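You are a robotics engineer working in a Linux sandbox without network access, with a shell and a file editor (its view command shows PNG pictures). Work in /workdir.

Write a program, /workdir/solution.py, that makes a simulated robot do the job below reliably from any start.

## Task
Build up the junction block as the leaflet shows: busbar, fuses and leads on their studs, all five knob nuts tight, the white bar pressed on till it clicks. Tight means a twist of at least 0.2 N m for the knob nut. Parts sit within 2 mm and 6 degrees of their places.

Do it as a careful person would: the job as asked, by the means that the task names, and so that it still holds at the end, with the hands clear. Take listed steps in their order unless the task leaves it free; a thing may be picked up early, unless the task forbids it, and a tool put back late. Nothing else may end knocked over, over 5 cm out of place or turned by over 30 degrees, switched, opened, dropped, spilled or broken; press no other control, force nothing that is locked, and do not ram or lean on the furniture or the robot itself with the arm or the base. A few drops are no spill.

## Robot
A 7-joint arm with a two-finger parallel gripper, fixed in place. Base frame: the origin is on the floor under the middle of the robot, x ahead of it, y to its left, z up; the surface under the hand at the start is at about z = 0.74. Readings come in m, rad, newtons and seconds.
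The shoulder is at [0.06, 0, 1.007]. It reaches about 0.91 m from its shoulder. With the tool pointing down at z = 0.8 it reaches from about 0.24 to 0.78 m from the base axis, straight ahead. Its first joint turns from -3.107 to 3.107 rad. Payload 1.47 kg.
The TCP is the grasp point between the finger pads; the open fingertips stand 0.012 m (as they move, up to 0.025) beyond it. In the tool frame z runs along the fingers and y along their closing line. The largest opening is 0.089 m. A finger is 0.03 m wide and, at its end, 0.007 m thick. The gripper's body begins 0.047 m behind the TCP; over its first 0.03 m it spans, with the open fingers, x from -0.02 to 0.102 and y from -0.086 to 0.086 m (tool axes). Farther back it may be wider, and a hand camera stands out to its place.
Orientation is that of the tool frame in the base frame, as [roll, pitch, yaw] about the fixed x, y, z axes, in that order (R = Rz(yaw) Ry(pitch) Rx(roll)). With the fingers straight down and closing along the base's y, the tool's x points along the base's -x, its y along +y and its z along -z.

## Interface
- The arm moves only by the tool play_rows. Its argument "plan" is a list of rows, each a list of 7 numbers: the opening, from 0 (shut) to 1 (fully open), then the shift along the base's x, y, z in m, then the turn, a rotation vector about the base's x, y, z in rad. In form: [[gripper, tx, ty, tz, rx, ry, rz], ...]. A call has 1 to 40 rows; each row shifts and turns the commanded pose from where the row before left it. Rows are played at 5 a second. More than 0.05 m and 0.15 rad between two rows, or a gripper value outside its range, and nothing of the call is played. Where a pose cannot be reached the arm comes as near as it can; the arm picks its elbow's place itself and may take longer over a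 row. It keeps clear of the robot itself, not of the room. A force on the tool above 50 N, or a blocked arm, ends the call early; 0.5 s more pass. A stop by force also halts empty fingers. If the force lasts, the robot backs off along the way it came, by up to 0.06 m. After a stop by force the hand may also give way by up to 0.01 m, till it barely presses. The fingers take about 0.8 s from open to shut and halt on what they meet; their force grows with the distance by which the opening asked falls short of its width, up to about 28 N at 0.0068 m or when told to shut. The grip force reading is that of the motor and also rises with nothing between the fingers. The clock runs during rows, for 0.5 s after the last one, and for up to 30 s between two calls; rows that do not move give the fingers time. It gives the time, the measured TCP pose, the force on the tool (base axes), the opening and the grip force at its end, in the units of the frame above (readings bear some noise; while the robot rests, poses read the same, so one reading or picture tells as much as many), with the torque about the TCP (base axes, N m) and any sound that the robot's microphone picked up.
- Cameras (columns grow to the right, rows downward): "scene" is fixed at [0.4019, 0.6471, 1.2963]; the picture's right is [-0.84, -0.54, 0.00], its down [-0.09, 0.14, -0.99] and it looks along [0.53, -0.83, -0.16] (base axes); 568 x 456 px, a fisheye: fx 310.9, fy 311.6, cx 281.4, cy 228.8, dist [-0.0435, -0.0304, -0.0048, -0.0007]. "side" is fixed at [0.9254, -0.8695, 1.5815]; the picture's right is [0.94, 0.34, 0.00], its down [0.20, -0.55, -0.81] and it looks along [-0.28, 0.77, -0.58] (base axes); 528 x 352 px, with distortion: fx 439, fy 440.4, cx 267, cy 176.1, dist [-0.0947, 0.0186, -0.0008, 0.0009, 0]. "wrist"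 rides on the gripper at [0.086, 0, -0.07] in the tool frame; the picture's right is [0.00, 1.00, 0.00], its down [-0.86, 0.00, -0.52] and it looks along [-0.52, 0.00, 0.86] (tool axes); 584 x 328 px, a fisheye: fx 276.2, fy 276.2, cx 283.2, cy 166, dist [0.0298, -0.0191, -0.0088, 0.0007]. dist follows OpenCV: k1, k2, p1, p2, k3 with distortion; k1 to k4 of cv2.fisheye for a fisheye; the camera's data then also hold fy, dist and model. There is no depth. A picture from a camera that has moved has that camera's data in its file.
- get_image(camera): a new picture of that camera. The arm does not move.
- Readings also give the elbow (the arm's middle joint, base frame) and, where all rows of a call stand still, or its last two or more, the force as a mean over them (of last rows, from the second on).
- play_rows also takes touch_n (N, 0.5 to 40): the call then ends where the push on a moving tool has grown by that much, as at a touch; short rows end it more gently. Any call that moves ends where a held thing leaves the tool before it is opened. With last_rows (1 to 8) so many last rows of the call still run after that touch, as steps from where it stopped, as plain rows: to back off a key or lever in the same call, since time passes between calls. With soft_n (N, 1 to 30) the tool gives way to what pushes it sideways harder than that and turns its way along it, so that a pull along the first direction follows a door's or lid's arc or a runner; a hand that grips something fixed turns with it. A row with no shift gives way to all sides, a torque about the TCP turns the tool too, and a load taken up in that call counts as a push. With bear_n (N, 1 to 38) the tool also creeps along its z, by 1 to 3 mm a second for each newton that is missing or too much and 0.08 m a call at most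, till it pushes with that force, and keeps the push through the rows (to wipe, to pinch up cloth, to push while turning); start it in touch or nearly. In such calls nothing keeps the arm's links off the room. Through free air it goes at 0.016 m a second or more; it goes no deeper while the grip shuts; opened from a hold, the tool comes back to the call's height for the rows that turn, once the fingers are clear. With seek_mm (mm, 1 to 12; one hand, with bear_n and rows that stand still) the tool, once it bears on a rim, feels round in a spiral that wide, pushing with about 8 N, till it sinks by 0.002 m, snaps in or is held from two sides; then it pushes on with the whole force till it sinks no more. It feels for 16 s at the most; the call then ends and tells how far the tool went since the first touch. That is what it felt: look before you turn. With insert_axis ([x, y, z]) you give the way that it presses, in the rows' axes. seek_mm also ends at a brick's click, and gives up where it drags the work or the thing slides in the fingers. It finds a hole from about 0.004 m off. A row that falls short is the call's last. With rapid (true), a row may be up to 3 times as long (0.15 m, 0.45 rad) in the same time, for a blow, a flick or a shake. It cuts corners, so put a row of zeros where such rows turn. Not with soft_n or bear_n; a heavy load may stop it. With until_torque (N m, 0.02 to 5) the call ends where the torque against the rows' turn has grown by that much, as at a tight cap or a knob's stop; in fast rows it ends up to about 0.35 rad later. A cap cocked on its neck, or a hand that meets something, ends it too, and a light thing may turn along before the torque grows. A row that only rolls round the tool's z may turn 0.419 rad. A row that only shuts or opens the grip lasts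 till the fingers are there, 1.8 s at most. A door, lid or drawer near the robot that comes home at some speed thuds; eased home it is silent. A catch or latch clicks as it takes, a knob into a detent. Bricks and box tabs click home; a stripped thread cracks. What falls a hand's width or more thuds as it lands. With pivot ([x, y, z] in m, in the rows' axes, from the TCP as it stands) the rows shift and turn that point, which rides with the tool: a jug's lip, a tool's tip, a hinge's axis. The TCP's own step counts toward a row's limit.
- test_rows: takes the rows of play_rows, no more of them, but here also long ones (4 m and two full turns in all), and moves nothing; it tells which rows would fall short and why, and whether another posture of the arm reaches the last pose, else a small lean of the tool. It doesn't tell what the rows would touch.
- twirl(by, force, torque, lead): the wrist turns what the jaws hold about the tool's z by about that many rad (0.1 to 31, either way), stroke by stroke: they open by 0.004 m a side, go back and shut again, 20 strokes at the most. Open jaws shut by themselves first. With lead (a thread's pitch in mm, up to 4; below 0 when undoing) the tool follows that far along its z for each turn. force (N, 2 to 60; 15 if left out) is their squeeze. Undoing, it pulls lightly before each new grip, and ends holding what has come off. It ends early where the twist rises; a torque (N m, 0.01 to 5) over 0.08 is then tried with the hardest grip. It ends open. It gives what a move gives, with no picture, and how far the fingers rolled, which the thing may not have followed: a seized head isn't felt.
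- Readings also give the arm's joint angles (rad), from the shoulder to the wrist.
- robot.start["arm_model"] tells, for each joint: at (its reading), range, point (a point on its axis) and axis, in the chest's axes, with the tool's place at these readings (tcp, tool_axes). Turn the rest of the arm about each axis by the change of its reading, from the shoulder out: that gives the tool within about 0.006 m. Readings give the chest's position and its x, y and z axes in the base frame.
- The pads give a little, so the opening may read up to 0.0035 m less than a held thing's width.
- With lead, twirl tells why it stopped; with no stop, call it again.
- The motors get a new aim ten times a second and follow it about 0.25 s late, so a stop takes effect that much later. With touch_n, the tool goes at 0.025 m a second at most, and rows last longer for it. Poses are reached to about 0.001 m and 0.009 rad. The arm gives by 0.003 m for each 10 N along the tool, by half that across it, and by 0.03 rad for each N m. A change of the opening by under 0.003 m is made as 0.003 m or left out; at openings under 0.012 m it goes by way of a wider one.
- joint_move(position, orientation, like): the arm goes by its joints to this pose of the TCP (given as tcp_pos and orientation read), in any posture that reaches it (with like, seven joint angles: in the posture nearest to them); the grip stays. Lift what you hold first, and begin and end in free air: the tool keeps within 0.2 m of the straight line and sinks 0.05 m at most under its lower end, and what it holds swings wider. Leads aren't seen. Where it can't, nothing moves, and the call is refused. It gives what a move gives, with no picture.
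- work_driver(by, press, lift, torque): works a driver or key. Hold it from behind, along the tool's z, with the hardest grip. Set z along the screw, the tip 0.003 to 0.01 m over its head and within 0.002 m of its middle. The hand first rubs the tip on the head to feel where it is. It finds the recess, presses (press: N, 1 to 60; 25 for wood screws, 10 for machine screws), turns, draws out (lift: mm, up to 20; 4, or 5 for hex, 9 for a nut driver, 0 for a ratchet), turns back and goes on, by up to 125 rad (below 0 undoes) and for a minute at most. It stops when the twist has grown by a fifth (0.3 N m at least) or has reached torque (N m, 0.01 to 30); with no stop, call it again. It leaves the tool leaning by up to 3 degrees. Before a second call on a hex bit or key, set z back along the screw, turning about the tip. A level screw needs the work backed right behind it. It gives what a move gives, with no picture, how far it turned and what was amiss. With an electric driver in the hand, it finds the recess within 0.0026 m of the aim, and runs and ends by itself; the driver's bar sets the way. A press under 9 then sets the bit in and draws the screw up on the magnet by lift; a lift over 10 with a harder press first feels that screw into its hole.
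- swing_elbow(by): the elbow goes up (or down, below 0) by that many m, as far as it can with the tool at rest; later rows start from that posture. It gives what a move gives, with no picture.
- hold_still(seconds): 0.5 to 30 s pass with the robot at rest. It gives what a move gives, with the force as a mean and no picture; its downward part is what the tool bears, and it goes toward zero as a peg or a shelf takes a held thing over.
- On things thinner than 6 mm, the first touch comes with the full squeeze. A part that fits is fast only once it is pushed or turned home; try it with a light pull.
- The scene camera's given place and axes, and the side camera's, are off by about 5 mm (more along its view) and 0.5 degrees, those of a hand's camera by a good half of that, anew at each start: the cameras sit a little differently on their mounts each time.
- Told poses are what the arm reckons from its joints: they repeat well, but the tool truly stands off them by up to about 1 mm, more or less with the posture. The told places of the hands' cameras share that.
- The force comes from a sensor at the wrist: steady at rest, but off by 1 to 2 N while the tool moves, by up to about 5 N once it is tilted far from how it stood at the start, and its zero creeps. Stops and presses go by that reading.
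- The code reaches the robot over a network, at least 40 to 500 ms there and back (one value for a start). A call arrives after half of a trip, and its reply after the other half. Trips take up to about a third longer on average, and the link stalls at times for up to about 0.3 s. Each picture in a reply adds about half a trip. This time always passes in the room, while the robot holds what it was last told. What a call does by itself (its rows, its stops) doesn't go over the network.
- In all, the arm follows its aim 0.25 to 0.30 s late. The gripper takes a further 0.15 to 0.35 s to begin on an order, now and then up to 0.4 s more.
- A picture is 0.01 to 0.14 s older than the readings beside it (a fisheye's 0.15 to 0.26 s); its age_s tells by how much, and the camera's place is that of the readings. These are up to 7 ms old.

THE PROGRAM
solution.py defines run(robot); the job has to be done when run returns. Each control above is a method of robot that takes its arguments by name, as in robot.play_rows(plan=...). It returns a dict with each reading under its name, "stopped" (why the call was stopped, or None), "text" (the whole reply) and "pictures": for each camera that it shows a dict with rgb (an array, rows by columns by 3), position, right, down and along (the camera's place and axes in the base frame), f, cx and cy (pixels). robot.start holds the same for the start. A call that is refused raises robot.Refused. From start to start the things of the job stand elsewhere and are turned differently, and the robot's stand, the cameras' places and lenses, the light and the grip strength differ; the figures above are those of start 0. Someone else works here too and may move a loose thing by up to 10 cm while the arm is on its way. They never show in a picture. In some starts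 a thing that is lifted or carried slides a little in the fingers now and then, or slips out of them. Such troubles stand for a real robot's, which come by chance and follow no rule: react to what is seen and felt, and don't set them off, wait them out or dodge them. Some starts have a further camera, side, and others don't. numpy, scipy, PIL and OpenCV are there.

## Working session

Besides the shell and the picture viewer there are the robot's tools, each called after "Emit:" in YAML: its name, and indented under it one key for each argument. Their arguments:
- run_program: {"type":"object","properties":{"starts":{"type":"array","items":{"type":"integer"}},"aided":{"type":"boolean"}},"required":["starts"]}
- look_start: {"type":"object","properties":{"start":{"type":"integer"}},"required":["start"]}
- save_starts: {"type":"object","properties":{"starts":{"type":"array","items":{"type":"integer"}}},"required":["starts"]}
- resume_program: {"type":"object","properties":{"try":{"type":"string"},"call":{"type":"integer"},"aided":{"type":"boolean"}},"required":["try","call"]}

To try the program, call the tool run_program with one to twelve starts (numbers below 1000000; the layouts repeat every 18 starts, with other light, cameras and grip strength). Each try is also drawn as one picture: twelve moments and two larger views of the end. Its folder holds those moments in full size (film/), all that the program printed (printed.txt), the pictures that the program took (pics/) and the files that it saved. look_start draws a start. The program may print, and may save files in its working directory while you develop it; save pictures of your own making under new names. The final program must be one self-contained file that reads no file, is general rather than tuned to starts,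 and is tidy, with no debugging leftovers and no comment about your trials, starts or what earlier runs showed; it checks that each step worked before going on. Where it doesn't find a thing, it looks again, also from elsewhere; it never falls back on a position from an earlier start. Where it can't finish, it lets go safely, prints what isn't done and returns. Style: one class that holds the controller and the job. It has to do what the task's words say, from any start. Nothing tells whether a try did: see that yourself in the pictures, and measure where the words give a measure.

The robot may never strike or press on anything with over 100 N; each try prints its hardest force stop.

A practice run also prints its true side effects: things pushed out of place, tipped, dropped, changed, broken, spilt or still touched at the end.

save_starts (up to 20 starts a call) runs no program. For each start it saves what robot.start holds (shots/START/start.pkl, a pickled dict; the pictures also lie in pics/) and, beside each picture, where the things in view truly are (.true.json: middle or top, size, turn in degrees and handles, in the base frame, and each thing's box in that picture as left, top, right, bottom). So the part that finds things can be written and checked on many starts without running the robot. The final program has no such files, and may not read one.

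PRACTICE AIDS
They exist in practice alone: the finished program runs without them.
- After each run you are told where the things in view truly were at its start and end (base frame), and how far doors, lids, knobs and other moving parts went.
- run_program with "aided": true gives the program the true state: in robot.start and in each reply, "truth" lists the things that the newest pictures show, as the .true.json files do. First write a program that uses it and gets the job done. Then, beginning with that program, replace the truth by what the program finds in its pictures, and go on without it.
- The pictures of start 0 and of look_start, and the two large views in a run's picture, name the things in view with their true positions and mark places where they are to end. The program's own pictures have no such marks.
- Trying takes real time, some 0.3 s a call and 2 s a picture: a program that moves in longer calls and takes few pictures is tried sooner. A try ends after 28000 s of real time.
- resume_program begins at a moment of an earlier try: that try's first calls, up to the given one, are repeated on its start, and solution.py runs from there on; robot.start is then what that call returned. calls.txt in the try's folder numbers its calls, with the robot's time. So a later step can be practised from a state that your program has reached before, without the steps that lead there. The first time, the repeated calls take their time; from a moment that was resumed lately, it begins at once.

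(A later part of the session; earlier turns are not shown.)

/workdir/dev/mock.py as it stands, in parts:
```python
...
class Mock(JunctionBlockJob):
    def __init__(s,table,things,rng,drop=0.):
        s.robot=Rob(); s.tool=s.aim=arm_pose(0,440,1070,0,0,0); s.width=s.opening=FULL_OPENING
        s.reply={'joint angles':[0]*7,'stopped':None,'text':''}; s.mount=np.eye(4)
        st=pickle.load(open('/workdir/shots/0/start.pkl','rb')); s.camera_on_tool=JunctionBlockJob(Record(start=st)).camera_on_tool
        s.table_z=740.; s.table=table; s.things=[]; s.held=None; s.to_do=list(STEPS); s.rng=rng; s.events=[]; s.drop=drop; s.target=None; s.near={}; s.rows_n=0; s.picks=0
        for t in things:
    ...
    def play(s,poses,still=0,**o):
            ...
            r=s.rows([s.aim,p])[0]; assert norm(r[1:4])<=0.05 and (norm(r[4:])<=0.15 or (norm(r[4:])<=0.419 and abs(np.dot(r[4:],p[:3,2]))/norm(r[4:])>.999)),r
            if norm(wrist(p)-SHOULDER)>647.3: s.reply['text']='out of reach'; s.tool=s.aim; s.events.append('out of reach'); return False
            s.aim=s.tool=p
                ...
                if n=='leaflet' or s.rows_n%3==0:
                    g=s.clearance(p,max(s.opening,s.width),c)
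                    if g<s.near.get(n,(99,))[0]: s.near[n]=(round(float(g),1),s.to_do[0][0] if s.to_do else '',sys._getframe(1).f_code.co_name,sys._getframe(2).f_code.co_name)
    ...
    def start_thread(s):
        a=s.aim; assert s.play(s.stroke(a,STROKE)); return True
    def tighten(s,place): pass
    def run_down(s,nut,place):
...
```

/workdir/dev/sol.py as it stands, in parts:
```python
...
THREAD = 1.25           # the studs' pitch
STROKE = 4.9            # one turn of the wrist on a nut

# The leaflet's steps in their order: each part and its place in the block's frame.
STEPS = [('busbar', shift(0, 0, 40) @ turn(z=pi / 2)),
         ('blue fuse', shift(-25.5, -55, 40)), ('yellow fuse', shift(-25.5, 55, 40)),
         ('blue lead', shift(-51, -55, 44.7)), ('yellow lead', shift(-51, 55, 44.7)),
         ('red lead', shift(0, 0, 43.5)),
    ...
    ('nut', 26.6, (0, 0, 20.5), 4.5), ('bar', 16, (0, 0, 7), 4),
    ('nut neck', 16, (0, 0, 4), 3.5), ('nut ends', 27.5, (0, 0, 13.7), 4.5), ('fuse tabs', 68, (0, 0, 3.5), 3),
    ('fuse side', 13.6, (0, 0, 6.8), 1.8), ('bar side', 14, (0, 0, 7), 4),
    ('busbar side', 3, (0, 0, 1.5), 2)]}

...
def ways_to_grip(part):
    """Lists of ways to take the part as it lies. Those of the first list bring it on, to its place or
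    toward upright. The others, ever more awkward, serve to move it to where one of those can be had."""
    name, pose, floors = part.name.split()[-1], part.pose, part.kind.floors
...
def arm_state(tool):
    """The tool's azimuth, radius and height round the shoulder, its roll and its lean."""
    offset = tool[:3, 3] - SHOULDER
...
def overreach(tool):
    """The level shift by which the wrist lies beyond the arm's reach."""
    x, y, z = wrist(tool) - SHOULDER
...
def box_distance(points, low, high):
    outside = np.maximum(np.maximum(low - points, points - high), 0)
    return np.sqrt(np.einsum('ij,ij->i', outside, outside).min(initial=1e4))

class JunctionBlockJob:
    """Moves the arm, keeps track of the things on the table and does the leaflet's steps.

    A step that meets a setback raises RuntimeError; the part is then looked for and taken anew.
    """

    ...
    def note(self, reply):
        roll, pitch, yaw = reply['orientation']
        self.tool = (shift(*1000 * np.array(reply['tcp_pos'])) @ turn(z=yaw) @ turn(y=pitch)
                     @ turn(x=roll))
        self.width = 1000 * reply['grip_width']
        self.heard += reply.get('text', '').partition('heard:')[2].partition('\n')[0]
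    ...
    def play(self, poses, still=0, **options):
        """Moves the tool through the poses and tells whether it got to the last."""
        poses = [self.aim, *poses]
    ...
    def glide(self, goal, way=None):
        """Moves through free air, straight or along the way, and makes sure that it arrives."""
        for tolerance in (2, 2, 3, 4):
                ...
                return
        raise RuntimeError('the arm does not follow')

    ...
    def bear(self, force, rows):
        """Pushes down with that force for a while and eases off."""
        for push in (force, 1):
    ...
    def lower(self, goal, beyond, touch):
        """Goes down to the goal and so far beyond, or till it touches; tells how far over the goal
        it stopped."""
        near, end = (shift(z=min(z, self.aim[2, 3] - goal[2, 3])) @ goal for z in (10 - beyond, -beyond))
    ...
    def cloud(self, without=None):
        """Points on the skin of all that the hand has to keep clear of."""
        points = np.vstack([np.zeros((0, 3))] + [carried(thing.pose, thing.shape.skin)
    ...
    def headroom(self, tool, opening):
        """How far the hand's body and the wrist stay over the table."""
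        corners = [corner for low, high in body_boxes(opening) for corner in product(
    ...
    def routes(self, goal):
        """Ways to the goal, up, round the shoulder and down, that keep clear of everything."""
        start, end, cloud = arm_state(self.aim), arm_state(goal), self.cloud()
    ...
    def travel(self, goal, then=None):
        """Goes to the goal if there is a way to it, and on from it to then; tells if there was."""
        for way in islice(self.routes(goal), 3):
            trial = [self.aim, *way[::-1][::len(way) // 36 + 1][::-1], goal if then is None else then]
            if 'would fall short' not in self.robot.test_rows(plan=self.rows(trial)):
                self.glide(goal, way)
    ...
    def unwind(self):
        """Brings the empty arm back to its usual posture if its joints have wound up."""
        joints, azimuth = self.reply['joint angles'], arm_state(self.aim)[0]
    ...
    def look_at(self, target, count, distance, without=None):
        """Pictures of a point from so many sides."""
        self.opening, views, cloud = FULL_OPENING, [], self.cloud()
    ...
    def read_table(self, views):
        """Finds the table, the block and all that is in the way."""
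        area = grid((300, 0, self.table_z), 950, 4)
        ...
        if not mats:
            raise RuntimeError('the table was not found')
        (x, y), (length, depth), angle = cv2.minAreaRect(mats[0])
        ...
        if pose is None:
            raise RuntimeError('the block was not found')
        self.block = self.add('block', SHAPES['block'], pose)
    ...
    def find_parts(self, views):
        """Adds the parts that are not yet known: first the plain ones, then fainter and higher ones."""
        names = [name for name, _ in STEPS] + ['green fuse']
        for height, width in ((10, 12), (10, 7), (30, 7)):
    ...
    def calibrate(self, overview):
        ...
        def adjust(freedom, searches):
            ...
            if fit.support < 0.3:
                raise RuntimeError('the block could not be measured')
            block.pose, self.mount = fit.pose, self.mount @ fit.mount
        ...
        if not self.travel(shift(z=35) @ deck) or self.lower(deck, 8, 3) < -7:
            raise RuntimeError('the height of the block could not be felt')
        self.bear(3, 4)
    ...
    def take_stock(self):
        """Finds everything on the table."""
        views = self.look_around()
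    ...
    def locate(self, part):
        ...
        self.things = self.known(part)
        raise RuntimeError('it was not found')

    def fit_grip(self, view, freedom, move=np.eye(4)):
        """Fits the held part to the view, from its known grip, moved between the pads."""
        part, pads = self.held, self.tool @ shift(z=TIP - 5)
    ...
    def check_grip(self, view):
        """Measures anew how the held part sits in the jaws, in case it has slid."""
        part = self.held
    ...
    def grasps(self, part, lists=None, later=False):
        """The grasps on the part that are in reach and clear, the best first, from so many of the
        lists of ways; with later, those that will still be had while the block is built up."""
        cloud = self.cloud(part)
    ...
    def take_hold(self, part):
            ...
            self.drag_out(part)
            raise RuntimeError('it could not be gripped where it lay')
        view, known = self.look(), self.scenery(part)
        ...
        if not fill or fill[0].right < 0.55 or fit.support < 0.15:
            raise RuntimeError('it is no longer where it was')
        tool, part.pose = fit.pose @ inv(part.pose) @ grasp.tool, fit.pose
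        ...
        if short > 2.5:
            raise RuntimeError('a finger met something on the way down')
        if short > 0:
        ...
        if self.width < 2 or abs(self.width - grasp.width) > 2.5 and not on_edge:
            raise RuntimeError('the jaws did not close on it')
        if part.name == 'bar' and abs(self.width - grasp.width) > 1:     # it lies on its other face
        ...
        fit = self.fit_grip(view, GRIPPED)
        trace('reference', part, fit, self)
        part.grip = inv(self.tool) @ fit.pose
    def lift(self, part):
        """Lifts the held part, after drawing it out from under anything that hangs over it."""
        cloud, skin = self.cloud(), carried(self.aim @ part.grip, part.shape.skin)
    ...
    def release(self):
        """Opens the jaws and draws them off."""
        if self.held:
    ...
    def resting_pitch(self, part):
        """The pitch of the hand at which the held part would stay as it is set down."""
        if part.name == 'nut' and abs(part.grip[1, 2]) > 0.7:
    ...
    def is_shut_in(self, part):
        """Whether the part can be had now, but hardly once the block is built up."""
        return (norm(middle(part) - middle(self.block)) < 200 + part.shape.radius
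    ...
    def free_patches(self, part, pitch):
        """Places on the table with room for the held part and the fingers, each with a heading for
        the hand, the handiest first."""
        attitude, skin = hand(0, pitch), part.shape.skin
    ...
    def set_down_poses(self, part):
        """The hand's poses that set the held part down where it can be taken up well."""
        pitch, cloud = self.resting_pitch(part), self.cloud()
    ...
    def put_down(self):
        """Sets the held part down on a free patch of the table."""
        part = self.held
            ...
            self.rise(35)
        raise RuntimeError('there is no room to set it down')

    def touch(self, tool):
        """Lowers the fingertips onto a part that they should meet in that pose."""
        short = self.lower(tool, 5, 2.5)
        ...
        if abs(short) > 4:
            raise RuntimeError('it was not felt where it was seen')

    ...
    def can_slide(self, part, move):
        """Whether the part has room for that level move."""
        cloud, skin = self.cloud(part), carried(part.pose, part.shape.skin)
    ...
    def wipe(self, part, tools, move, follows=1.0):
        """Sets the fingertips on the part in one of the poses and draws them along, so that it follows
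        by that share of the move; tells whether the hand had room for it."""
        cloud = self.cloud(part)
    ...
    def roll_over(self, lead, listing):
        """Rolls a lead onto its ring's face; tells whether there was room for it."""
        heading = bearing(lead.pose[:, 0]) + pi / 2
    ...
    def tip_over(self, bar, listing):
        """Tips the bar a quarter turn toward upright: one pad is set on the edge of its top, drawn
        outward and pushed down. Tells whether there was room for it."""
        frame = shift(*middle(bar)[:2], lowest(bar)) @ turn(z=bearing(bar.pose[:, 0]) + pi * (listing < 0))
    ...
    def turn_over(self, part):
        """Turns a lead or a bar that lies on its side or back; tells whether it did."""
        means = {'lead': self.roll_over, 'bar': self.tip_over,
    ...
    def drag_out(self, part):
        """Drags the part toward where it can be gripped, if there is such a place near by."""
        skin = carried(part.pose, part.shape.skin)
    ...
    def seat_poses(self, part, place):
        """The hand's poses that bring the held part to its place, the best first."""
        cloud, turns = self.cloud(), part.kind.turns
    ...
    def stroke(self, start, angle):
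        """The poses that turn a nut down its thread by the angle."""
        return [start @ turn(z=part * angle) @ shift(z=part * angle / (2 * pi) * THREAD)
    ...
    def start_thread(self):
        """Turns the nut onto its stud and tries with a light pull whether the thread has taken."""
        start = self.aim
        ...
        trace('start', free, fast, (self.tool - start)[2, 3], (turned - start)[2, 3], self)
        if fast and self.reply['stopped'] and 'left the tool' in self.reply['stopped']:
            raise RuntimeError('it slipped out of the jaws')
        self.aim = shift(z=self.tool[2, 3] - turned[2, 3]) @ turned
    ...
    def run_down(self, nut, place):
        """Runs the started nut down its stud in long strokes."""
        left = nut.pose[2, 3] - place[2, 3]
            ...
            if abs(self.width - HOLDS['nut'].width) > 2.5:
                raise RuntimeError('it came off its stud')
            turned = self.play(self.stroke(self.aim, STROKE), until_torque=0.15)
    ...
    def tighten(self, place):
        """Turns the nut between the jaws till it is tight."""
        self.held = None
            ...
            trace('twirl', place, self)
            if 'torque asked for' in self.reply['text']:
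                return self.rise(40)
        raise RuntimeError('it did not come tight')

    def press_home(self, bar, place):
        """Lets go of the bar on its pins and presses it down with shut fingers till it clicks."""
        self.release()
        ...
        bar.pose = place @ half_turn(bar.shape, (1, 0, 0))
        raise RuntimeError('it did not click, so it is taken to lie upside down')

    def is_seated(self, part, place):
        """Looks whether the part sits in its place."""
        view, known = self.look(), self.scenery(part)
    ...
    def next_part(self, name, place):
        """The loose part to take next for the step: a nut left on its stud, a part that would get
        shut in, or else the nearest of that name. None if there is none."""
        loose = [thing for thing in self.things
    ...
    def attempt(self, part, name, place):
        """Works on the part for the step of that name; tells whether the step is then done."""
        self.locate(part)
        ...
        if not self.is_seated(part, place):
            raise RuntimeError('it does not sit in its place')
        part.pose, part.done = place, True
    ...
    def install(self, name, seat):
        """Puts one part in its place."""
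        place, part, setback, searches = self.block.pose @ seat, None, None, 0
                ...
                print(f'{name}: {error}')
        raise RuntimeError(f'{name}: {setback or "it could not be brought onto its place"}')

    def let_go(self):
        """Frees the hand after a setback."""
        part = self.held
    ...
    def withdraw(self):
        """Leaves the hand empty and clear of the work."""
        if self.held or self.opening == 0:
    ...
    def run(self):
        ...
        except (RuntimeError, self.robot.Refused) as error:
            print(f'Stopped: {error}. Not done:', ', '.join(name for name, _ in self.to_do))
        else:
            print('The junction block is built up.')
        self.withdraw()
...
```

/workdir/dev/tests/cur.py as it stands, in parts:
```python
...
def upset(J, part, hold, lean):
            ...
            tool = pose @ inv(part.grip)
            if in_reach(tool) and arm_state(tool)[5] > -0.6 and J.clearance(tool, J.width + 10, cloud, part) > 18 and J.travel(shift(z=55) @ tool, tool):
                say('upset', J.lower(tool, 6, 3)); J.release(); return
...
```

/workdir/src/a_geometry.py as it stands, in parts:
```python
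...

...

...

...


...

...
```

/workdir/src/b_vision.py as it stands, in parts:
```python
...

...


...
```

View /workdir/v/a.png

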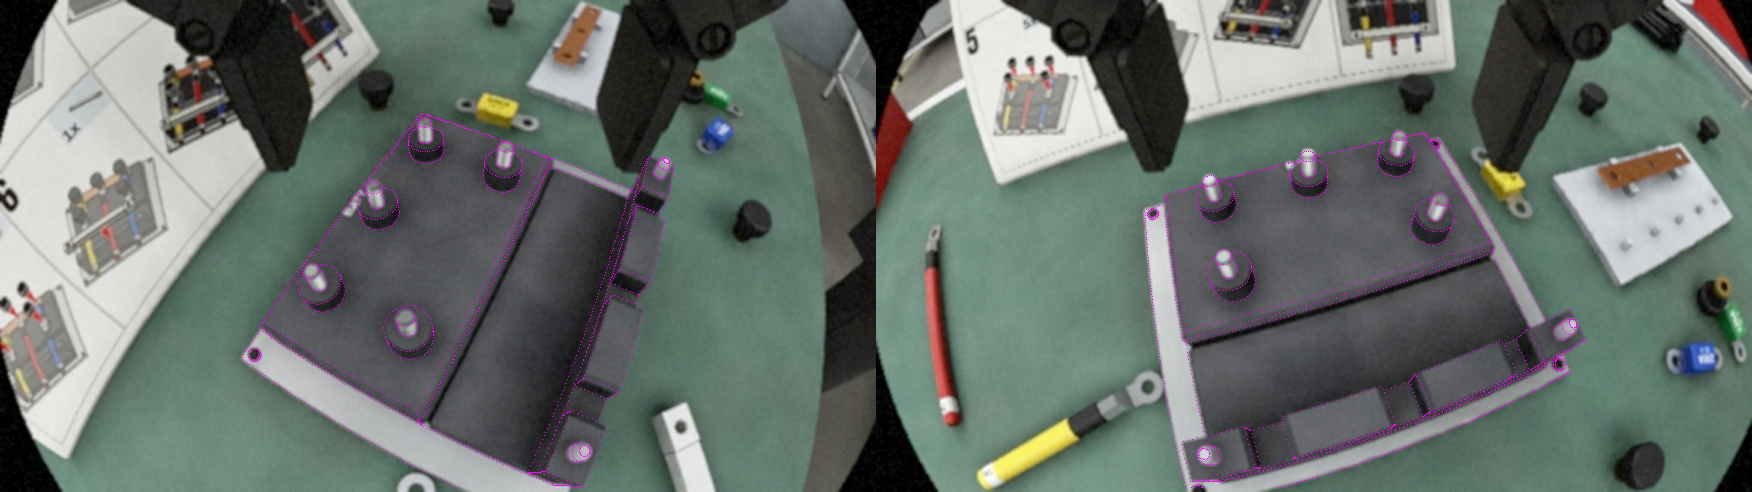

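```bash
cd /workdir && cp -r src old/src_1050 && for f in a_geometry b_vision c_job; do awk -v f=$f 'length>100 {n++} length>110 {m++} END {print f, n, m}' src/$f.py; done; python3 -c "import pyflakes" ; python3 -c "import black"; python3 -c "import pycodestyle"; cat dev/mk.sh; cat > dev/unused.py <<'EOF'
import ast,re,sys,collections
s=open(sys.argv[1]).read(); t=ast.parse(s)
words=collections.Counter(re.findall(r'\w+',s))
names=set()
for n in ast.walk(t):
    if isinstance(n,(ast.FunctionDef,ast.ClassDef)): names.add(n.name)
    if isinstance(n,ast.alias): names.add(n.asname or n.name)
    if isinstance(n,ast.Name) and isinstance(n.ctx,ast.Store): names.add(n.id)
    if isinstance(n,ast.Attribute) and isinstance(n.ctx,ast.Store): names.add(n.attr)
print('once:',[n for n in names if words[n]==1])
for f in ast.walk(t):
    if isinstance(f,ast.FunctionDef):
        st={n.id for n in ast.walk(f) if isinstance(n,ast.Name) and isinstance(n.ctx,ast.Store)}|{a.arg for a in f.args.args}
        ld={n.id for n in ast.walk(f) if isinstance(n,ast.Name) and isinstance(n.ctx,ast.Load)}
        if st-ld-{'_'}: print(f.name,st-ld-{'_'})
EOF
cat src/a_geometry.py src/b_vision.py src/c_job.py | grep -v '^ *trace(' > /tmp/final.py; python3 dev/unused.py /tmp/final.py
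```

```text
a_geometry 2 
b_vision 11 1
c_job 70 6
#!/bin/bash
cat /workdir/src/[a-z]_*.py ${1:+/workdir/dev/tests/$1.py} > /workdir/solution.py && python -m py_compile /workdir/solution.py && wc -l /workdir/solution.py
mkdir -p /workdir/old && cp /workdir/solution.py /workdir/old/$(date +%d_%H%M%S).py
once: ['__init__']
clearance {'self'}
resting_pitch {'self'}
stroke {'self'}
tighten {'place'}Traceback (most recent call last):
  File "<string>", line 1, in <module>
    import pyflakes
ModuleNotFoundError: No module named 'pyflakes'
Traceback (most recent call last):
  File "<string>", line 1, in <module>
    import black
ModuleNotFoundError: No module named 'black'
Traceback (most recent call last):
  File "<string>", line 1, in <module>
    import pycodestyle
ModuleNotFoundError: No module named 'pycodestyle'
```

```bash
cd /workdir && awk 'length>100 {print FILENAME":"FNR": "$0}' src/a_geometry.py src/b_vision.py | cut -c5-; grep -n "def guesses" -A 112 src/c_job.py | cut -d- -f2- | sed -n 1,115p
```

```text
a_geometry.py:253:     return np.array([[(-half, opening / 2, -47), (half, opening / 2 + thick, tip_length(opening) - back)]
a_geometry.py:254:                      for half, thick, back in ((15, 7, 0), (15, 12.5, 13), (19, 22, 36), (20, 45, 52))])
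b_vision.py:117:             total += np.roll(across - along, [round(c * radius / area.step) for c in (a, b)], (0, 1))
b_vision.py:123:     views best. Returns for each, the best first, its pose, score and size, the part of its silhouette
b_vision.py:133:             layers.append(Record(eye=eye, gain=gain, odds=odds, weight=(sharpness > 0) * sharpness.max(),
b_vision.py:146:                 scores += cv2.matchTemplate(np.float32(layer.gain[window][..., material] * layer.bare[window]),
b_vision.py:164:         start, slope = local @ solid.planes[:, :3].T + solid.planes[:, 3], ray @ solid.planes[:, :3].T
b_vision.py:174:         if norm(local + ray * along[:, None] - thing.shape.middle, axis=1).min() > thing.shape.radius:
b_vision.py:192:         marks = marks[~hidden(carried(thing.pose, marks[:, :3]), eye, [thing, view.fingers, *known])]
b_vision.py:232:             motion = np.dstack([project(view, points + 0.1 * axis) - pixels for axis in np.eye(3)]) * 10
b_vision.py:233:             normals = np.einsum('nij,nj->ni', motion, marks[:, 3:] @ fit.pose[:3, :3].T)[:, ::-1] * [-1, 1]
b_vision.py:256:         fit = fit_edges(TERMINAL, trial, views, known, (1, 1, 1, 0.02, 0.02, 0.02), searches=(3, 2, 1.5))
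b_vision.py:258:         return (fit.support + fill[0].right if fill and fill[0].right > 0.2 else 0) + doubt * (trial is pose)
533:    def guesses(self, part, views):
        """Poses near its known place in which the part may lie, each with how far it may be off."""
        shape, known = part.shape, self.scenery(part)
        step = max(0.8, shape.radius / 70)
        may_lean = norm((self.cloud(part) - middle(part))[:, :2], axis=1).min() < shape.radius
        heights = self.supports(part.name, [middle(part)], part)

        def best(attitudes, centre, heights, span, step=step):
            poses = [resting(shape, attitude, *centre[:2], z) for attitude in attitudes for z in heights]
            by_height, least = {}, -0.1 if part.name == 'nut' else 0
            for found in match(shape, poses, span, step, views, known):
                by_height.setdefault(round(carried(found.pose, shape.corners)[:, 2].min()), found)
            return [found for found in by_height.values() if found.news > least][:5]

        def spun(attitude, count):
            return [turn(z=yaw) @ attitude for yaw in np.arange(count) * 2 * pi / count]

        if part.name == 'nut':
            leans = [(lean, LYING, 16) for lean in (0, pi, 1.23, pi / 2)]
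            leans += [(lean, LOOSE, 16) for lean in (0.35, 0.9, 1.4, 1.9, pi - 0.35) if may_lean]
            return [(found, freedom) for lean, freedom, span in [(0, LYING, 0), *leans]
                    for found in best(spun(turn(y=lean), 28 if lean % pi else 1), middle(part), heights, span)]
        attitudes = spun(turn(z=bearing(part.pose[:, 0])), 64)[:64 // part.kind.turns]
        if may_lean and part.setbacks:
            leans = [turn(y=slope) for slope in (0, -0.3, 0.3, -0.6, 0.6)] + [turn(x=pi / 2)] * (part.name == 'busbar')
            attitudes = [heading @ lean for heading, lean in product(attitudes, leans)]
            heights = self.table_z + np.arange(0, 61, 15)
        rough = best(attitudes, middle(part), heights, 20 + 0.8 * shape.radius, 2 * step)
        if not rough:
            return []
        rough = Record(shape=shape, pose=rough[0].pose)
        heading, slope = turn(z=bearing(rough.pose[:, 0])), -np.arcsin(rough.pose[2, 0])
        spots = middle(rough) + np.outer(np.linspace(-0.7, 0.7, 5) * shape.radius, rough.pose[:3, 0])
        stances = [(0.03 * np.arange(-2, 3), [0], self.supports(part.name, spots, part), LYING)]
        if may_lean:
            heights = {max(lowest(rough) + z, self.table_z) for z in (-8, 0, 8)}
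            stances.append(((-0.05, 0, 0.05), slope + 0.15 * np.arange(-2, 3), heights, LOOSE))
        return [(found, freedom) for roll, (yaws, slopes, heights, freedom) in product(part.kind.lists, stances)
                for found in best([turn(z=yaw) @ heading @ turn(y=slope) @ rolled(shape, roll)
                                   for yaw, slope in product(yaws, slopes)], middle(rough), heights, 24)]

    def identify(self, part, views):
        """Works out how the part lies near its known place; tells whether it is there."""
        shape, known, guesses = part.shape, self.scenery(part), self.guesses(part, views)
        step = max(0.8, shape.radius / 70)

        def is_propped(pose):
            return carried(pose, shape.corners)[:, 2].min() > self.table_z - 2.5 and (part.name == 'nut' or all(
                abs(carried(pose - found.pose, shape.corners)[:, 2]).max() > 4.5
                for found, freedom in guesses if freedom is LYING))

        untouched = part.name != 'nut' and not part.setbacks    # then it most likely lies flat
        fits, doubt = [], 0.25 if untouched else 0.08
        for found, freedom in guesses:
            fit = max((fit_edges(shape, found.pose, views, known[1:], freedom, searches=(*wide, 4, 3, 2, 1.5))
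                       for wide in ((), (8, 6))[:1 + (part.name != 'nut')]), key=lambda fit: fit.support)
            if freedom is LYING or is_propped(fit.pose):
                fit.fill = match(shape, [fit.pose], step, step, views, known)[0]
                fit.merit = (fit.support + fit.fill.right - doubt * (freedom is LOOSE)
                             + fit.fill.score / max(max(found.score, found.size / 4) for found, _ in guesses)
                             - 0.15 * (untouched and tilt(fit.pose) > 1))
                fits.append(fit)
        best = max(fits, key=lambda fit: fit.merit, default=None)
        if best and 'lead' in part.name:
            roll = list_angle(with_true_roll(best.pose, views, known[1:], doubt))
            best = max(fits, key=lambda fit: fit.merit - (abs(wrapped(list_angle(fit.pose) - roll)) > 0.6))
        trace('identify', part.name, best, fits, part, self)
        if best is None or best.fill.right < (0.6 if best.support > 0.45 else 0.7):
            return False
        # A nut on the dark block shows by its edges alone, but so would one that is known already.
        by_edges = part.name == 'nut' and best.support > 0.2 and best.found > 55 and all(
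            norm(middle(thing) - carried(best.pose, shape.middle)) > 22 for thing in known[1:] if thing.kind)
        if not by_edges and (best.support < 0.25 or best.fill.news < 0.15):
            return False
        # The bar's top and bottom look alike, so it is taken to lie nearest to its known attitude.
        twins = [best.pose @ half_turn(shape, axis) for axis in np.eye(3) if part.name == 'bar']
        part.pose = min([best.pose, *twins], key=lambda pose: norm((pose - part.pose)[:3, :3]))
        return True

    def whereabouts(self, part, views, scope):
        """The likeliest pose of a lost part. One that lies aslope is told only by its colour."""
        area = grid((*middle(part)[:2], self.table_z + 10), 220, 2)
        if scope == 'wide':
            views = self.look_at(middle(part), 3, 320, part)
        elif scope == 'block':
            return self.find_on_block(part, self.look_over_block())
        elif scope == 'all':
            views, area = self.look_around(), grid((300, 0, self.table_z + 10), 950, 3)
        gain = mosaic(views, area, self.scenery(part))[0]
        pose = self.search(part.name, part.shape, views, area, gain, 7, part)
        glow = cv2.GaussianBlur(gain[telling_materials(part.name)[0]].clip(0), (0, 0), 10 / area.step)
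        (spot, strength), = peaks(area, glow, 1)
        if pose is None and strength > 0.24 and part.name != 'nut':
            return resting(part.shape, part.pose, *spot[:2], self.table_z)
        return part.pose if pose is None else pose

    def find_on_block(self, nut, views):
        """Looks for a lost nut on the dark block, where brass glints or a round top shows."""
        low, high = (grid((*middle(self.block)[:2], self.table_z + z), 130, 1) for z in (45, 54))
        glint = cv2.GaussianBlur(mosaic(views, low, self.scenery(nut))[0]['brass'].clip(0), (0, 0), 4)
        spots = peaks(low, glint, 4) + [top for area in (low, high) for top in peaks(
            area, roundness(views, area, HOLDS['nut'].width / 2), 6)]
        last_seen = nut.pose
        for spot, _ in spots:
            nut.pose = resting(nut.shape, np.eye(4), *spot[:2], self.table_z)
            if self.identify(nut, views):
                return nut.pose
        return last_seen

    def locate(self, part):
        """Measures the part from close by. If it is gone, looks for it farther and farther off."""
        scopes = ['near', 'wide', 'block', 'all'] if part.name == 'nut' else ['near', 'wide', 'all']
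        for _ in range(7):
```

```bash
cd /workdir && cat > /tmp/e7.py <<'EOF'
import sys; sys.path.insert(0,'/workdir/dev')
from ed import *
A,B='a_geometry.py','b_vision.py'
method('finger_boxes','''
def finger_boxes(opening):
    """Low and high corners of the boxes that make up the finger on the tool's +y side."""
    face, tip = opening / 2, tip_length(opening)
    sections = (15, 7, 0), (15, 12.5, 13), (19, 22, 36), (20, 45, 52)
    return np.array([[(-half, face, -47), (half, face + thickness, tip - back)]
                     for half, thickness, back in sections])
''',A,'')
sub(A,'''TIP = 24.5      # how far the shut fingers stand out beyond the TCP
''','''SHAPES = {'block': block_model(), 'board': board_model(), 'busbar': busbar_model(),
          'nut': nut_model(), 'bar': bar_model(),
          **{colour + ' fuse': fuse_model(colour) for colour in ('blue', 'yellow', 'green')},
          **{colour + ' lead': lead_model(colour, length)
             for colour, length in (('blue', 135.3), ('yellow', 135.3), ('red', 186.3))}}
TERMINAL = model(SHAPES['red lead'].solids[:4], 2.0)

# ----------------------------------------------------------------------------------------- hand

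TIP = 24.5      # how far the shut fingers stand out beyond the TCP
''')
s=open('/workdir/src/'+A).read(); i=s.rindex("SHAPES = {"); open('/workdir/src/'+A,'w').write(s[:i])
method('roundness','''
def roundness(views, area, radius):
    """How much each cell looks like the middle of a level disc, however faint."""
    total = np.zeros((area.count, area.count))
    for view in views:
        shade = np.log(sampled(view, project(view, cell_points(area))).clip(0).sum(2) + 30)
        slope = np.dstack(np.gradient(cv2.GaussianBlur(shade, (0, 0), 0.8)))
        for a, b in ring(1, 24):
            across, along = (np.minimum(abs(slope @ way), 0.06) for way in ((a, b), (-b, a)))
            inward = [round(part * radius / area.step) for part in (a, b)]
            total += np.roll(across - along, inward, (0, 1))
    return total
''',B,'')
sub(B,'''    views best. Returns for each, the best first, its pose, score and size, the part of its silhouette
    that is news and the part that has the right colour. What lies overhead does not count."""''',
'''    views best. Returns for each, the best first, its pose, score and size, the share of its
    silhouette that is news and the share that has the right colour where nothing lies over it."""''')
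sub(B,'''            layers.append(Record(eye=eye, gain=gain, odds=odds, weight=(sharpness > 0) * sharpness.max(),
                                 undersides''','''            layers.append(Record(eye=eye, gain=gain, odds=odds,
                                 weight=(sharpness > 0) * sharpness.max(),
                                 undersides''')
sub(B,'''                scores += cv2.matchTemplate(np.float32(layer.gain[window][..., material] * layer.bare[window]),
                                            np.float32(stamp[y:y + h, x:x + w]), cv2.TM_CCORR)
''','''                gain = np.float32(layer.gain[window][..., material] * layer.bare[window])
                scores += cv2.matchTemplate(gain, np.float32(stamp[y:y + h, x:x + w]), cv2.TM_CCORR)
''')
sub(B,'''        start, slope = local @ solid.planes[:, :3].T + solid.planes[:, 3], ray @ solid.planes[:, :3].T
''','''        normals = solid.planes[:, :3].T
        start, slope = local @ normals + solid.planes[:, 3], ray @ normals
''')
sub(B,'''        if norm(local + ray * along[:, None] - thing.shape.middle, axis=1).min() > thing.shape.radius:
''','''        nearest = local + ray * along[:, None]
        if norm(nearest - thing.shape.middle, axis=1).min() > thing.shape.radius:
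''')
sub(B,'''        marks = marks[~hidden(carried(thing.pose, marks[:, :3]), eye, [thing, view.fingers, *known])]
''','''        points = carried(thing.pose, marks[:, :3])
        marks = marks[~hidden(points, eye, [thing, view.fingers, *known])]
''')
sub(B,'''            motion = np.dstack([project(view, points + 0.1 * axis) - pixels for axis in np.eye(3)]) * 10
            normals = np.einsum('nij,nj->ni', motion, marks[:, 3:] @ fit.pose[:3, :3].T)[:, ::-1] * [-1, 1]
            normals /= norm(normals, axis=1, keepdims=True) + 1e-12
''','''            motion = 10 * np.dstack([project(view, points + d) - pixels for d in np.eye(3) / 10])
            along = np.einsum('nij,nj->ni', motion, marks[:, 3:] @ fit.pose[:3, :3].T)
            normals = along[:, ::-1] * [-1, 1] / (norm(along, axis=1, keepdims=True) + 1e-12)
''')
sub(B,'''    pose, the correction of the mount and the part of the edges that was found."""''',
'''    pose, the correction of the mount, and the share and the number of edge points found."""''')
method('with_true_roll','''
def with_true_roll(pose, views, known, doubt):
    """The pose of a lead, rolled about its cable till its ring lies as the views show it."""
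    def merit(trial):
        fit = fit_edges(TERMINAL, trial, views, known, (1, 1, 1, 0.02, 0.02, 0.02),
                        searches=(3, 2, 1.5))
        right = max((fill.right for fill in match(TERMINAL, [fit.pose], 1, 1, views, [])), default=0)
        return (fit.support + right) * (right > 0.2) + doubt * (trial is pose)

    trials = [pose @ about(np.array([0, 0, CABLE]), turn(x=k * pi / 9)) for k in range(1, 18)]
    return max([pose, *trials], key=merit)
''',B,'')
sub(B,'''    return np.float32(MAT / np.median(pixels[greenish], 0))
''','''    if not greenish.any():
        raise RuntimeError('the table was not found')
    return np.float32(MAT / np.median(pixels[greenish], 0))
''')
sub(B,'''        right = max((fill.right for fill in match(TERMINAL, [fit.pose], 1, 1, views, [])), default=0)
''','''        right = rightness(TERMINAL, fit.pose, views, [])
''')
sub(B,'''def hidden(points, eye, things):''','''def rightness(shape, pose, views, known):
    """The share of the shape, in that pose, that has the right colour in the views."""
    return max((found.right for found in match(shape, [pose], 1, 1, views, known)), default=0)


def hidden(points, eye, things):''')
EOF
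python3 /tmp/e7.py
cat > src/c_job.py <<'EOF'
# ---------------------------------------------------------------------------------------- parts

THREAD = 1.25           # the studs' pitch
STROKE = 4.9            # one turn of the wrist on a nut

# The leaflet's steps in their order: each part and its place in the block's frame.
STEPS = [('busbar', shift(0, 0, 40) @ turn(z=pi / 2)),
         ('blue fuse', shift(-25.5, -55, 40)), ('yellow fuse', shift(-25.5, 55, 40)),
         ('blue lead', shift(-51, -55, 44.7)), ('yellow lead', shift(-51, 55, 44.7)),
         ('red lead', shift(0, 0, 43.5)),
         ('nut', shift(0, 55, 44.3)), ('nut', shift(0, 0, 46)), ('nut', shift(0, -55, 44.3)),
         ('nut', shift(-51, 55, 47.2)), ('nut', shift(-51, -55, 47.2)),
         ('bar', shift(-136, 0, 59) @ turn(z=pi / 2))]

# The room that the parts take up in their places.
BUILT_UP = model([box((-70, 20), (-75, 75), (30, 82), 'any'),
                  box((-195, -70), (-70, 70), (0, 66), 'any')], 6.0)

# Holds on the parts: the width in the jaws, the point that is gripped and how far the fingertips
# pass it. Those of two words are for parts that lie on their side or back.
HOLDS = {name: Record(width=width, point=point, depth=depth) for name, width, point, depth in [
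    ('busbar', 20, (0, 0, 1.5), 4), ('busbar side', 3, (0, 0, 1.5), 2),
    ('fuse', 19, (0, 0, 6.8), 1.8), ('fuse side', 13.6, (0, 0, 6.8), 1.8),
    ('fuse tabs', 68, (0, 0, 3.5), 3),
    ('lead', 13, (-44, 0, 6.3), 4.8),
    ('nut', 26.6, (0, 0, 20.5), 4.5), ('nut neck', 16, (0, 0, 4), 3.5),
    ('nut ends', 27.5, (0, 0, 13.7), 4.5),
    ('bar', 16, (0, 0, 7), 4), ('bar side', 14, (0, 0, 7), 4)]}

# For each kind of part:
#   others: further places along the part to grip it by
#   floors: how far over its underside the fingertips stay, in a deep and in a shallow grip
#   turns: the number of its turns onto itself about the vertical
#   lists: the rolls about its length at which it can lie
#   hover: how far over its place it hangs clear of the studs
#   rest: how far over its place it may come to rest once it is on them
KINDS = {
    'busbar': Record(others=(-25, 25, -60, 60), floors=(-2.7, 0.5), turns=2,
                     lists=(0, 0.8, -0.8, pi / 2), hover=21, rest=5.5),
    'fuse': Record(others=(-8, 8), floors=(1.3, 8.8), turns=2,
                   lists=(0, pi / 2, -pi / 2, pi), hover=20, rest=5.5),
    'lead': Record(others=(12, -25, -55, -83, -134), floors=(1.3,), turns=1,
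                   lists=np.arange(-2, 4) * pi / 3, hover=22, rest=4.5),
    'nut': Record(floors=(1.3, 10.3), turns=24, hover=16, rest=12),
    'bar': Record(others=(-65, -35, 35, 65), floors=(1.3, 8.8), turns=2,
                  lists=(0, pi / 2), hover=18, rest=8),
}
PITCHES = (0, 0.3, -0.3, 0.55, 0.8, 1.0)                # of the hand, for a grasp
PITCH_LIMITS = (-0.52, 1.08)
SKEWS = (0, -0.35, 0.35, -0.65, 0.65, -0.9, 0.9)        # of the jaws against the part
NUDGES = [(0, 0), (0, 0), (0.9, 0), (-0.9, 0), (0, 0.9), (0, -0.9)]     # of the aim over a stud

# How far a pose may be off, for fit_edges.
LYING = (3, 3, 1e-3, 1e-4, 1e-4, 0.05)
LOOSE = (3, 3, 3, 0.1, 0.1, 0.1)
MOUNT = (3, 3, 3, 0.005, 0.005, 0.005)
SETTLED = (0.5, 0.5, 1e-3, 1e-4, 1e-4, 0.002)
GRIPPED = (0.6, 0.2, 0.02, 0.003, 0.003, 0.003)
FIRM = (0.1, 0.2, 0.02, 0.003, 0.003, 0.003)


def telling_materials(name):
    return {'block': ['slate'], 'board': ['white'], 'busbar': ['copper'], 'bar': ['white'],
            'nut': ['black', 'brass']}.get(name, name.split()[:1])


def underside(shape, pose):
    return carried(pose, shape.corners)[:, 2].min()


def lowest(thing):
    return underside(thing.shape, thing.pose)


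def middle(thing):
    return carried(thing.pose, thing.shape.middle)


def moved(thing, pose):
    return Record(**{**vars(thing), 'pose': pose})


def is_on_stud(part, place):
    return (part.name == 'nut' and norm((part.pose - place)[:2, 3]) < 4 and tilt(part.pose) < 0.25
            and part.pose[2, 3] < place[2, 3] + 12)


def resting(shape, attitude, x, y, z):
    """The pose of the shape in that attitude, standing at height z with its middle over (x, y)."""
    centre = carried(attitude, shape.middle)
    return shift(x - centre[0], y - centre[1], z - underside(shape, attitude)) @ attitude


def spun(attitude, count):
    """The attitude, turned to so many headings."""
    return [turn(z=yaw) @ attitude for yaw in np.arange(count) * 2 * pi / count]


def half_turn(shape, axis):
    return about(shape.middle, turn(*pi * np.array(axis)))


def rolled(shape, roll):
    """The attitude of the shape, rolled so about its length, with both ends on the ground."""
    x, _, z = carried(turn(x=roll), shape.corners).T
    rise = z[x < shape.middle[0]].min() - z[x > shape.middle[0]].min()
    return turn(y=-rise / np.ptp(x)) @ turn(x=roll)


def ways_to_grip(part):
    """Lists of ways to take the part as it lies. Those of the first list bring it on, to its place
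    or toward upright. The others, ever more awkward, move it to where one of those can be had."""
    name, pose, floors = part.name.split()[-1], part.pose, part.kind.floors

    def ways(hold, headings, pitches=PITCHES, asides=(0,), alongs=(0,), skews=(0,),
             floors=floors[:1]):
        return [Record(hold=HOLDS[hold], heading=heading, pitch=pitch, aside=aside, along=along,
                       skew=skew, floor=floor,
                       rank=(abs(pitch) > 0.6) + 2 * (np.ceil(abs(skew) / 0.7) + (floor > floors[0])))
                for heading, pitch, aside, along, skew, floor
                in product(headings, pitches, asides, alongs, skews, floors)]

    if name != 'nut':
        roll, headings = list_angle(pose), bearing(pose[:, 0]) + np.array([0, pi])
        hold = name + ' side' if 1 < abs(roll) < 2 and name + ' side' in HOLDS else name
        alongs = [x for x in part.kind.others if HOLDS[hold].point[0] + x > part.shape.low[0]]
        rest = ways(hold, headings, alongs=(0, *alongs), skews=SKEWS, floors=floors)
        if abs(roll) < 1 or name in ('bar', 'busbar'):
            best = ways(hold, headings[:part.kind.turns], (0,))
        elif name == 'lead':
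            best = []
        else:
            crosswise = headings[:1 + (abs(roll) > 2)] - np.sign(roll) * pi / 2
            best = ways('fuse tabs', crosswise, (-0.25,), (-6,))
    else:
        all_round = bearing(pose[:, 2]) + np.arange(24) * pi / 12
        headings = all_round if np.sin(tilt(pose)) < 0.15 else all_round[::12]
        if tilt(pose) < 0.7:
            best, rest = ways('nut', headings, (0,)), ways('nut', all_round, asides=(0, -7, 7))
        elif tilt(pose) > 2.3:
            best = ways('nut neck', headings, PITCH_LIMITS[:1], (-4, -9))
            rest = ways('nut neck', all_round, asides=(-4, -9))
        else:
            pitch = max(PITCH_LIMITS[1] - 0.05 - tilt(pose), PITCH_LIMITS[0])
            best = ways('nut', headings[:1], [pitch])
            rest = [way for hold, across in (('nut', 0), ('nut ends', pi / 2)) for way in ways(
                hold, headings + across, asides=(0, -10, 10), skews=SKEWS[:5], floors=floors)]
    return [best] + [[way for way in rest if way.rank == rank] for rank in range(8)]


def resting_pitch(part):
    """The pitch of the hand at which the held part would stay as it is set down."""
    if part.name == 'nut' and abs(part.grip[1, 2]) > 0.7:
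        return 0.0
    if part.name == 'nut' or abs(part.grip[1, 0]) > 0.7:
        upright = np.arctan2(part.grip[0, 2], -part.grip[2, 2])
        pitches = wrapped(upright + np.array([0, -pi / 2, pi / 2, pi]))
    else:
        pitches = wrapped(np.arctan2(part.grip[2, 0], part.grip[0, 0]) + np.array([0, pi]))
    beyond = abs(pitches.clip(*PITCH_LIMITS) - pitches)
    return pitches.clip(*PITCH_LIMITS)[np.argmin(np.maximum(beyond, 0.3))]


# ------------------------------------------------------------------------------------------ arm

SHOULDER = np.array([60.0, 0.0, 1007.0])
ARM_REACH = 645.0       # from the shoulder to the wrist, with the elbow not quite straight
WRIST = (247.0, 76.0)   # how far the wrist lies behind the TCP, and off the tool's axis
ROLL_LIMIT = 2.7        # of the camera, either way from pointing away from the shoulder


def arm_state(tool):
    """The tool's azimuth, radius and height round the shoulder, its roll and its lean."""
    offset = tool[:3, 3] - SHOULDER
    local = turn(z=-bearing(offset)) @ tool
    axis = np.cross([0, 0, -1], local[:3, 2])
    lean = axis / (norm(axis) + 1e-12) * (pi - tilt(tool))
    roll = bearing((turn(*-lean) @ local)[:3, 0])
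    return np.array([bearing(offset), norm(offset[:2]), tool[2, 3], roll, *lean[:2]])


def arm_pose(azimuth, radius, z, roll, lean_x, lean_y):
    return (shift(*SHOULDER[:2]) @ turn(z=azimuth) @ shift(radius, 0, z) @ turn(lean_x, lean_y)
            @ hand(roll))


def arm_roll(tool):
    return arm_state(tool)[3]


def wrist(tool):
    side = carried(inv(tool), SHOULDER)[:2]
    return carried(tool, [*side / norm(side) * WRIST[1], -WRIST[0]])


def in_reach(tool):
    return 230 < norm(wrist(tool) - SHOULDER) < ARM_REACH - 2 and abs(arm_roll(tool)) < ROLL_LIMIT


def overreach(tool):
    """The level shift by which the wrist lies beyond the arm's reach."""
    x, y, z = wrist(tool) - SHOULDER
    level_reach = np.sqrt(max(ARM_REACH ** 2 - z ** 2, 0))
    return max(1 - level_reach / np.hypot(x, y), 0) * np.array([x, y, 0])


def drawn_in(tool):
    return shift(*-overreach(tool)) @ tool


def leaned_in(tool, pivot, headway):
    """The pose, leaned about the pivot till it can be reached with room to rise."""
    lean = np.cross(overreach(shift(z=headway) @ tool), [0, 0, 1]) / (wrist(tool) - pivot)[2]
    return about(pivot, turn(*lean)) @ tool


def straight(start, end, step):
    """Poses on the straight way from start to end, at most step apart."""
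    move, rotation = end[:3, 3] - start[:3, 3], rotation_vector(end @ inv(start))
    count = max(1, int(np.ceil(max(norm(move) / step, norm(rotation) / 0.14))))
    return [shift(*share * move) @ about(start[:3, 3], turn(*share * rotation)) @ start
            for share in np.arange(1, count + 1) / count]


def swing(start, end, fineness=1):
    """Poses on the way round the shoulder from one arm state to another."""
    azimuth, radius, z, roll, *lean = change = end - start
    length = norm([azimuth * max(start[1], end[1]), radius, z])
    angle = abs(azimuth + roll) + norm(lean) * (1 + abs(azimuth))
    count = int(np.ceil(fineness * max(length / 40, angle / 0.14)))
    return [drawn_in(arm_pose(*start + change * (i + 1) / count)) for i in range(count)]


def stroke(start, angle):
    """The poses that turn a nut down its thread by the angle."""
    return [start @ turn(z=share * angle) @ shift(z=share * angle / (2 * pi) * THREAD)
            for share in np.arange(1, 13) / 12]


def box_distance(points, low, high):
    outside = np.maximum(np.maximum(low - points, points - high), 0)
    return np.sqrt(np.einsum('ij,ij->i', outside, outside).min(initial=1e4))


def clearance(tool, opening, cloud, load=None):
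    """How near the hand in that pose, with the load in it, comes to the points of the cloud."""
    points = carried(inv(tool), cloud)
    gaps = [norm(cloud - wrist(tool), axis=1).min(initial=200) - 55]
    if load:
        gaps.append(box_distance(carried(inv(load.grip), points), load.shape.low, load.shape.high))
    points[:, 1] = abs(points[:, 1])
    points = points[(points[:, 1] < 130) & (abs(points[:, 0] - 40) < 120)]
    boxes = [*finger_boxes(opening), *body_boxes(opening)]
    return min(gaps + [box_distance(points, low, high) for low, high in boxes])


# ------------------------------------------------------------------------------------------ job


class JunctionBlockJob:
    """Moves the arm, keeps track of the things on the table and does the leaflet's steps.

    A step that meets a setback raises RuntimeError; the part is then looked for and taken anew.
    """

    def __init__(self, robot):
        self.robot = robot
        self.heard = ''                 # the sounds since the last part was picked up
        self.note(robot.start)
        self.aim = self.tool            # the commanded pose
        self.opening = FULL_OPENING     # the commanded opening
        self.balance = np.ones(3, np.float32)
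        self.mount = np.eye(4)          # from the camera's told place to its true one
        self.camera_on_tool = inv(self.tool) @ self.view_of(robot.start).camera
        self.rounds = 0                 # how often the whole table has been looked over
        self.table_z = 740.0
        self.table = self.block = None
        self.things = []                # all that stands on the table
        self.held = None                # the part in the jaws; its grip is its pose in the tool
        self.to_do = list(STEPS)

    # ------------------------------------------------------------------------------------ moving

    def note(self, reply):
        roll, pitch, yaw = reply['orientation']
        self.tool = (shift(*1000 * np.array(reply['tcp_pos'])) @ turn(z=yaw) @ turn(y=pitch)
                     @ turn(x=roll))
        self.width = 1000 * reply['grip_width']
        self.heard += reply.get('text', '').partition('heard:')[2].partition('\n')[0]
        self.reply = reply

    def rows(self, poses):
        return [[float(value) for value in (self.opening / FULL_OPENING, *(b - a)[:3, 3] / 1000,
                                            *rotation_vector(b @ inv(a)))]
                for a, b in zip(poses, poses[1:])]

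    def play(self, poses, still=0, **options):
        """Moves the tool through the poses and tells whether it got to the last."""
        poses = [self.aim, *poses]
        poses += poses[-1:] * still
        for first in range(0, len(poses) - 1, 40):
            batch = poses[first:first + 41]
            self.note(self.robot.play_rows(plan=self.rows(batch), **options))
            if self.reply['stopped'] or 'out of reach' in self.reply['text']:
                self.aim = self.tool
                return False
            self.aim = batch[-1]
        return True

    def glide(self, goal, way=None):
        """Moves through free air, straight or along the way, and makes sure that it arrives."""
        for tolerance in (2, 2, 3, 4):
            if not self.play(way or straight(self.aim, goal, 15), still=2):
                reason = self.reply['stopped'] or 'out of reach'
                raise RuntimeError(f'a move ended early ({reason})')
            # An error comes partly from friction in the joints, which the next move clears, and
            # partly from contacts, which leave the commanded pose uncertain.
            error = inv(self.aim) @ self.tool
            move, rotation = error[:3, 3], rotation_vector(error)
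            arrived = max(norm(move), 100 * norm(rotation)) < tolerance
            share = 0.3 if arrived else 0.55
            self.aim, way = self.aim @ shift(*share * move) @ turn(*share * rotation), None
            if arrived:
                return
        raise RuntimeError('the arm does not follow')

    def rise(self, height):
        self.glide(drawn_in(shift(z=height) @ self.aim))

    def bear(self, force, rows):
        """Pushes down with that force for a while and eases off."""
        for push in (force, 1):
            self.play([], still=rows, bear_n=push)
        self.aim = shift(z=self.tool[2, 3] - self.aim[2, 3]) @ self.aim

    def lower(self, goal, beyond, touch):
        """Goes down to the goal and so far beyond, or till it touches; tells how far over the goal
        it stopped."""
        height = self.aim[2, 3] - goal[2, 3]
        near, end = (shift(z=min(z, height)) @ goal for z in (10 - beyond, -beyond))
        if not self.play(straight(self.aim, near, 5) + straight(near, end, 2), touch_n=touch):
            self.aim = shift(z=self.tool[2, 3] - goal[2, 3]) @ goal
        return self.aim[2, 3] - goal[2, 3]

    def set_opening(self, opening):
        self.opening = min(opening, FULL_OPENING)
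        self.play([], still=2)

    def cloud(self, without=None):
        """Points on the skin of all that the hand has to keep clear of."""
        points = np.vstack([np.zeros((0, 3))] + [carried(thing.pose, thing.shape.skin)
                                                 for thing in self.known(without, self.held)])
        return points[points[:, 2] > self.table_z + 1]

    def headroom(self, tool, opening):
        """How far the hand's body and the wrist stay over the table."""
        corners = [corner for low, high in body_boxes(opening) for corner in product(
            (low[0], high[0]), (-high[1], high[1]), (low[2], high[2]))]
        return min(carried(tool, corners)[:, 2].min(), wrist(tool)[2] - 55) - self.table_z

    def routes(self, goal):
        """Ways to the goal, up, round the shoulder and down, that keep clear of everything."""
        start, end, cloud, load = arm_state(self.aim), arm_state(goal), self.cloud(), self.held
        if start[3] * self.reply['joint angles'][6] > 1:    # rolled by more than half a turn
            start[3] -= np.sign(start[3]) * 2 * pi
        # Empty fingers come to their new opening on the way.
        openings = [self.width] if load else np.linspace(self.opening, self.width, 3)

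        def is_free(tool):
            return (self.headroom(tool, max(openings)) > 30
                    and carried(tool, (0, 0, TIP))[2] > self.table_z + 42
                    and (not load or underside(load.shape, tool @ load.grip) > self.table_z + 38)
                    and all(clearance(tool, opening, cloud, load) > 7
                            for opening in {round(opening) for opening in openings}))

        for radius, rise in product((900, 520, 420), (0, 15, 30, 50, 80, 120, 170, 230)):
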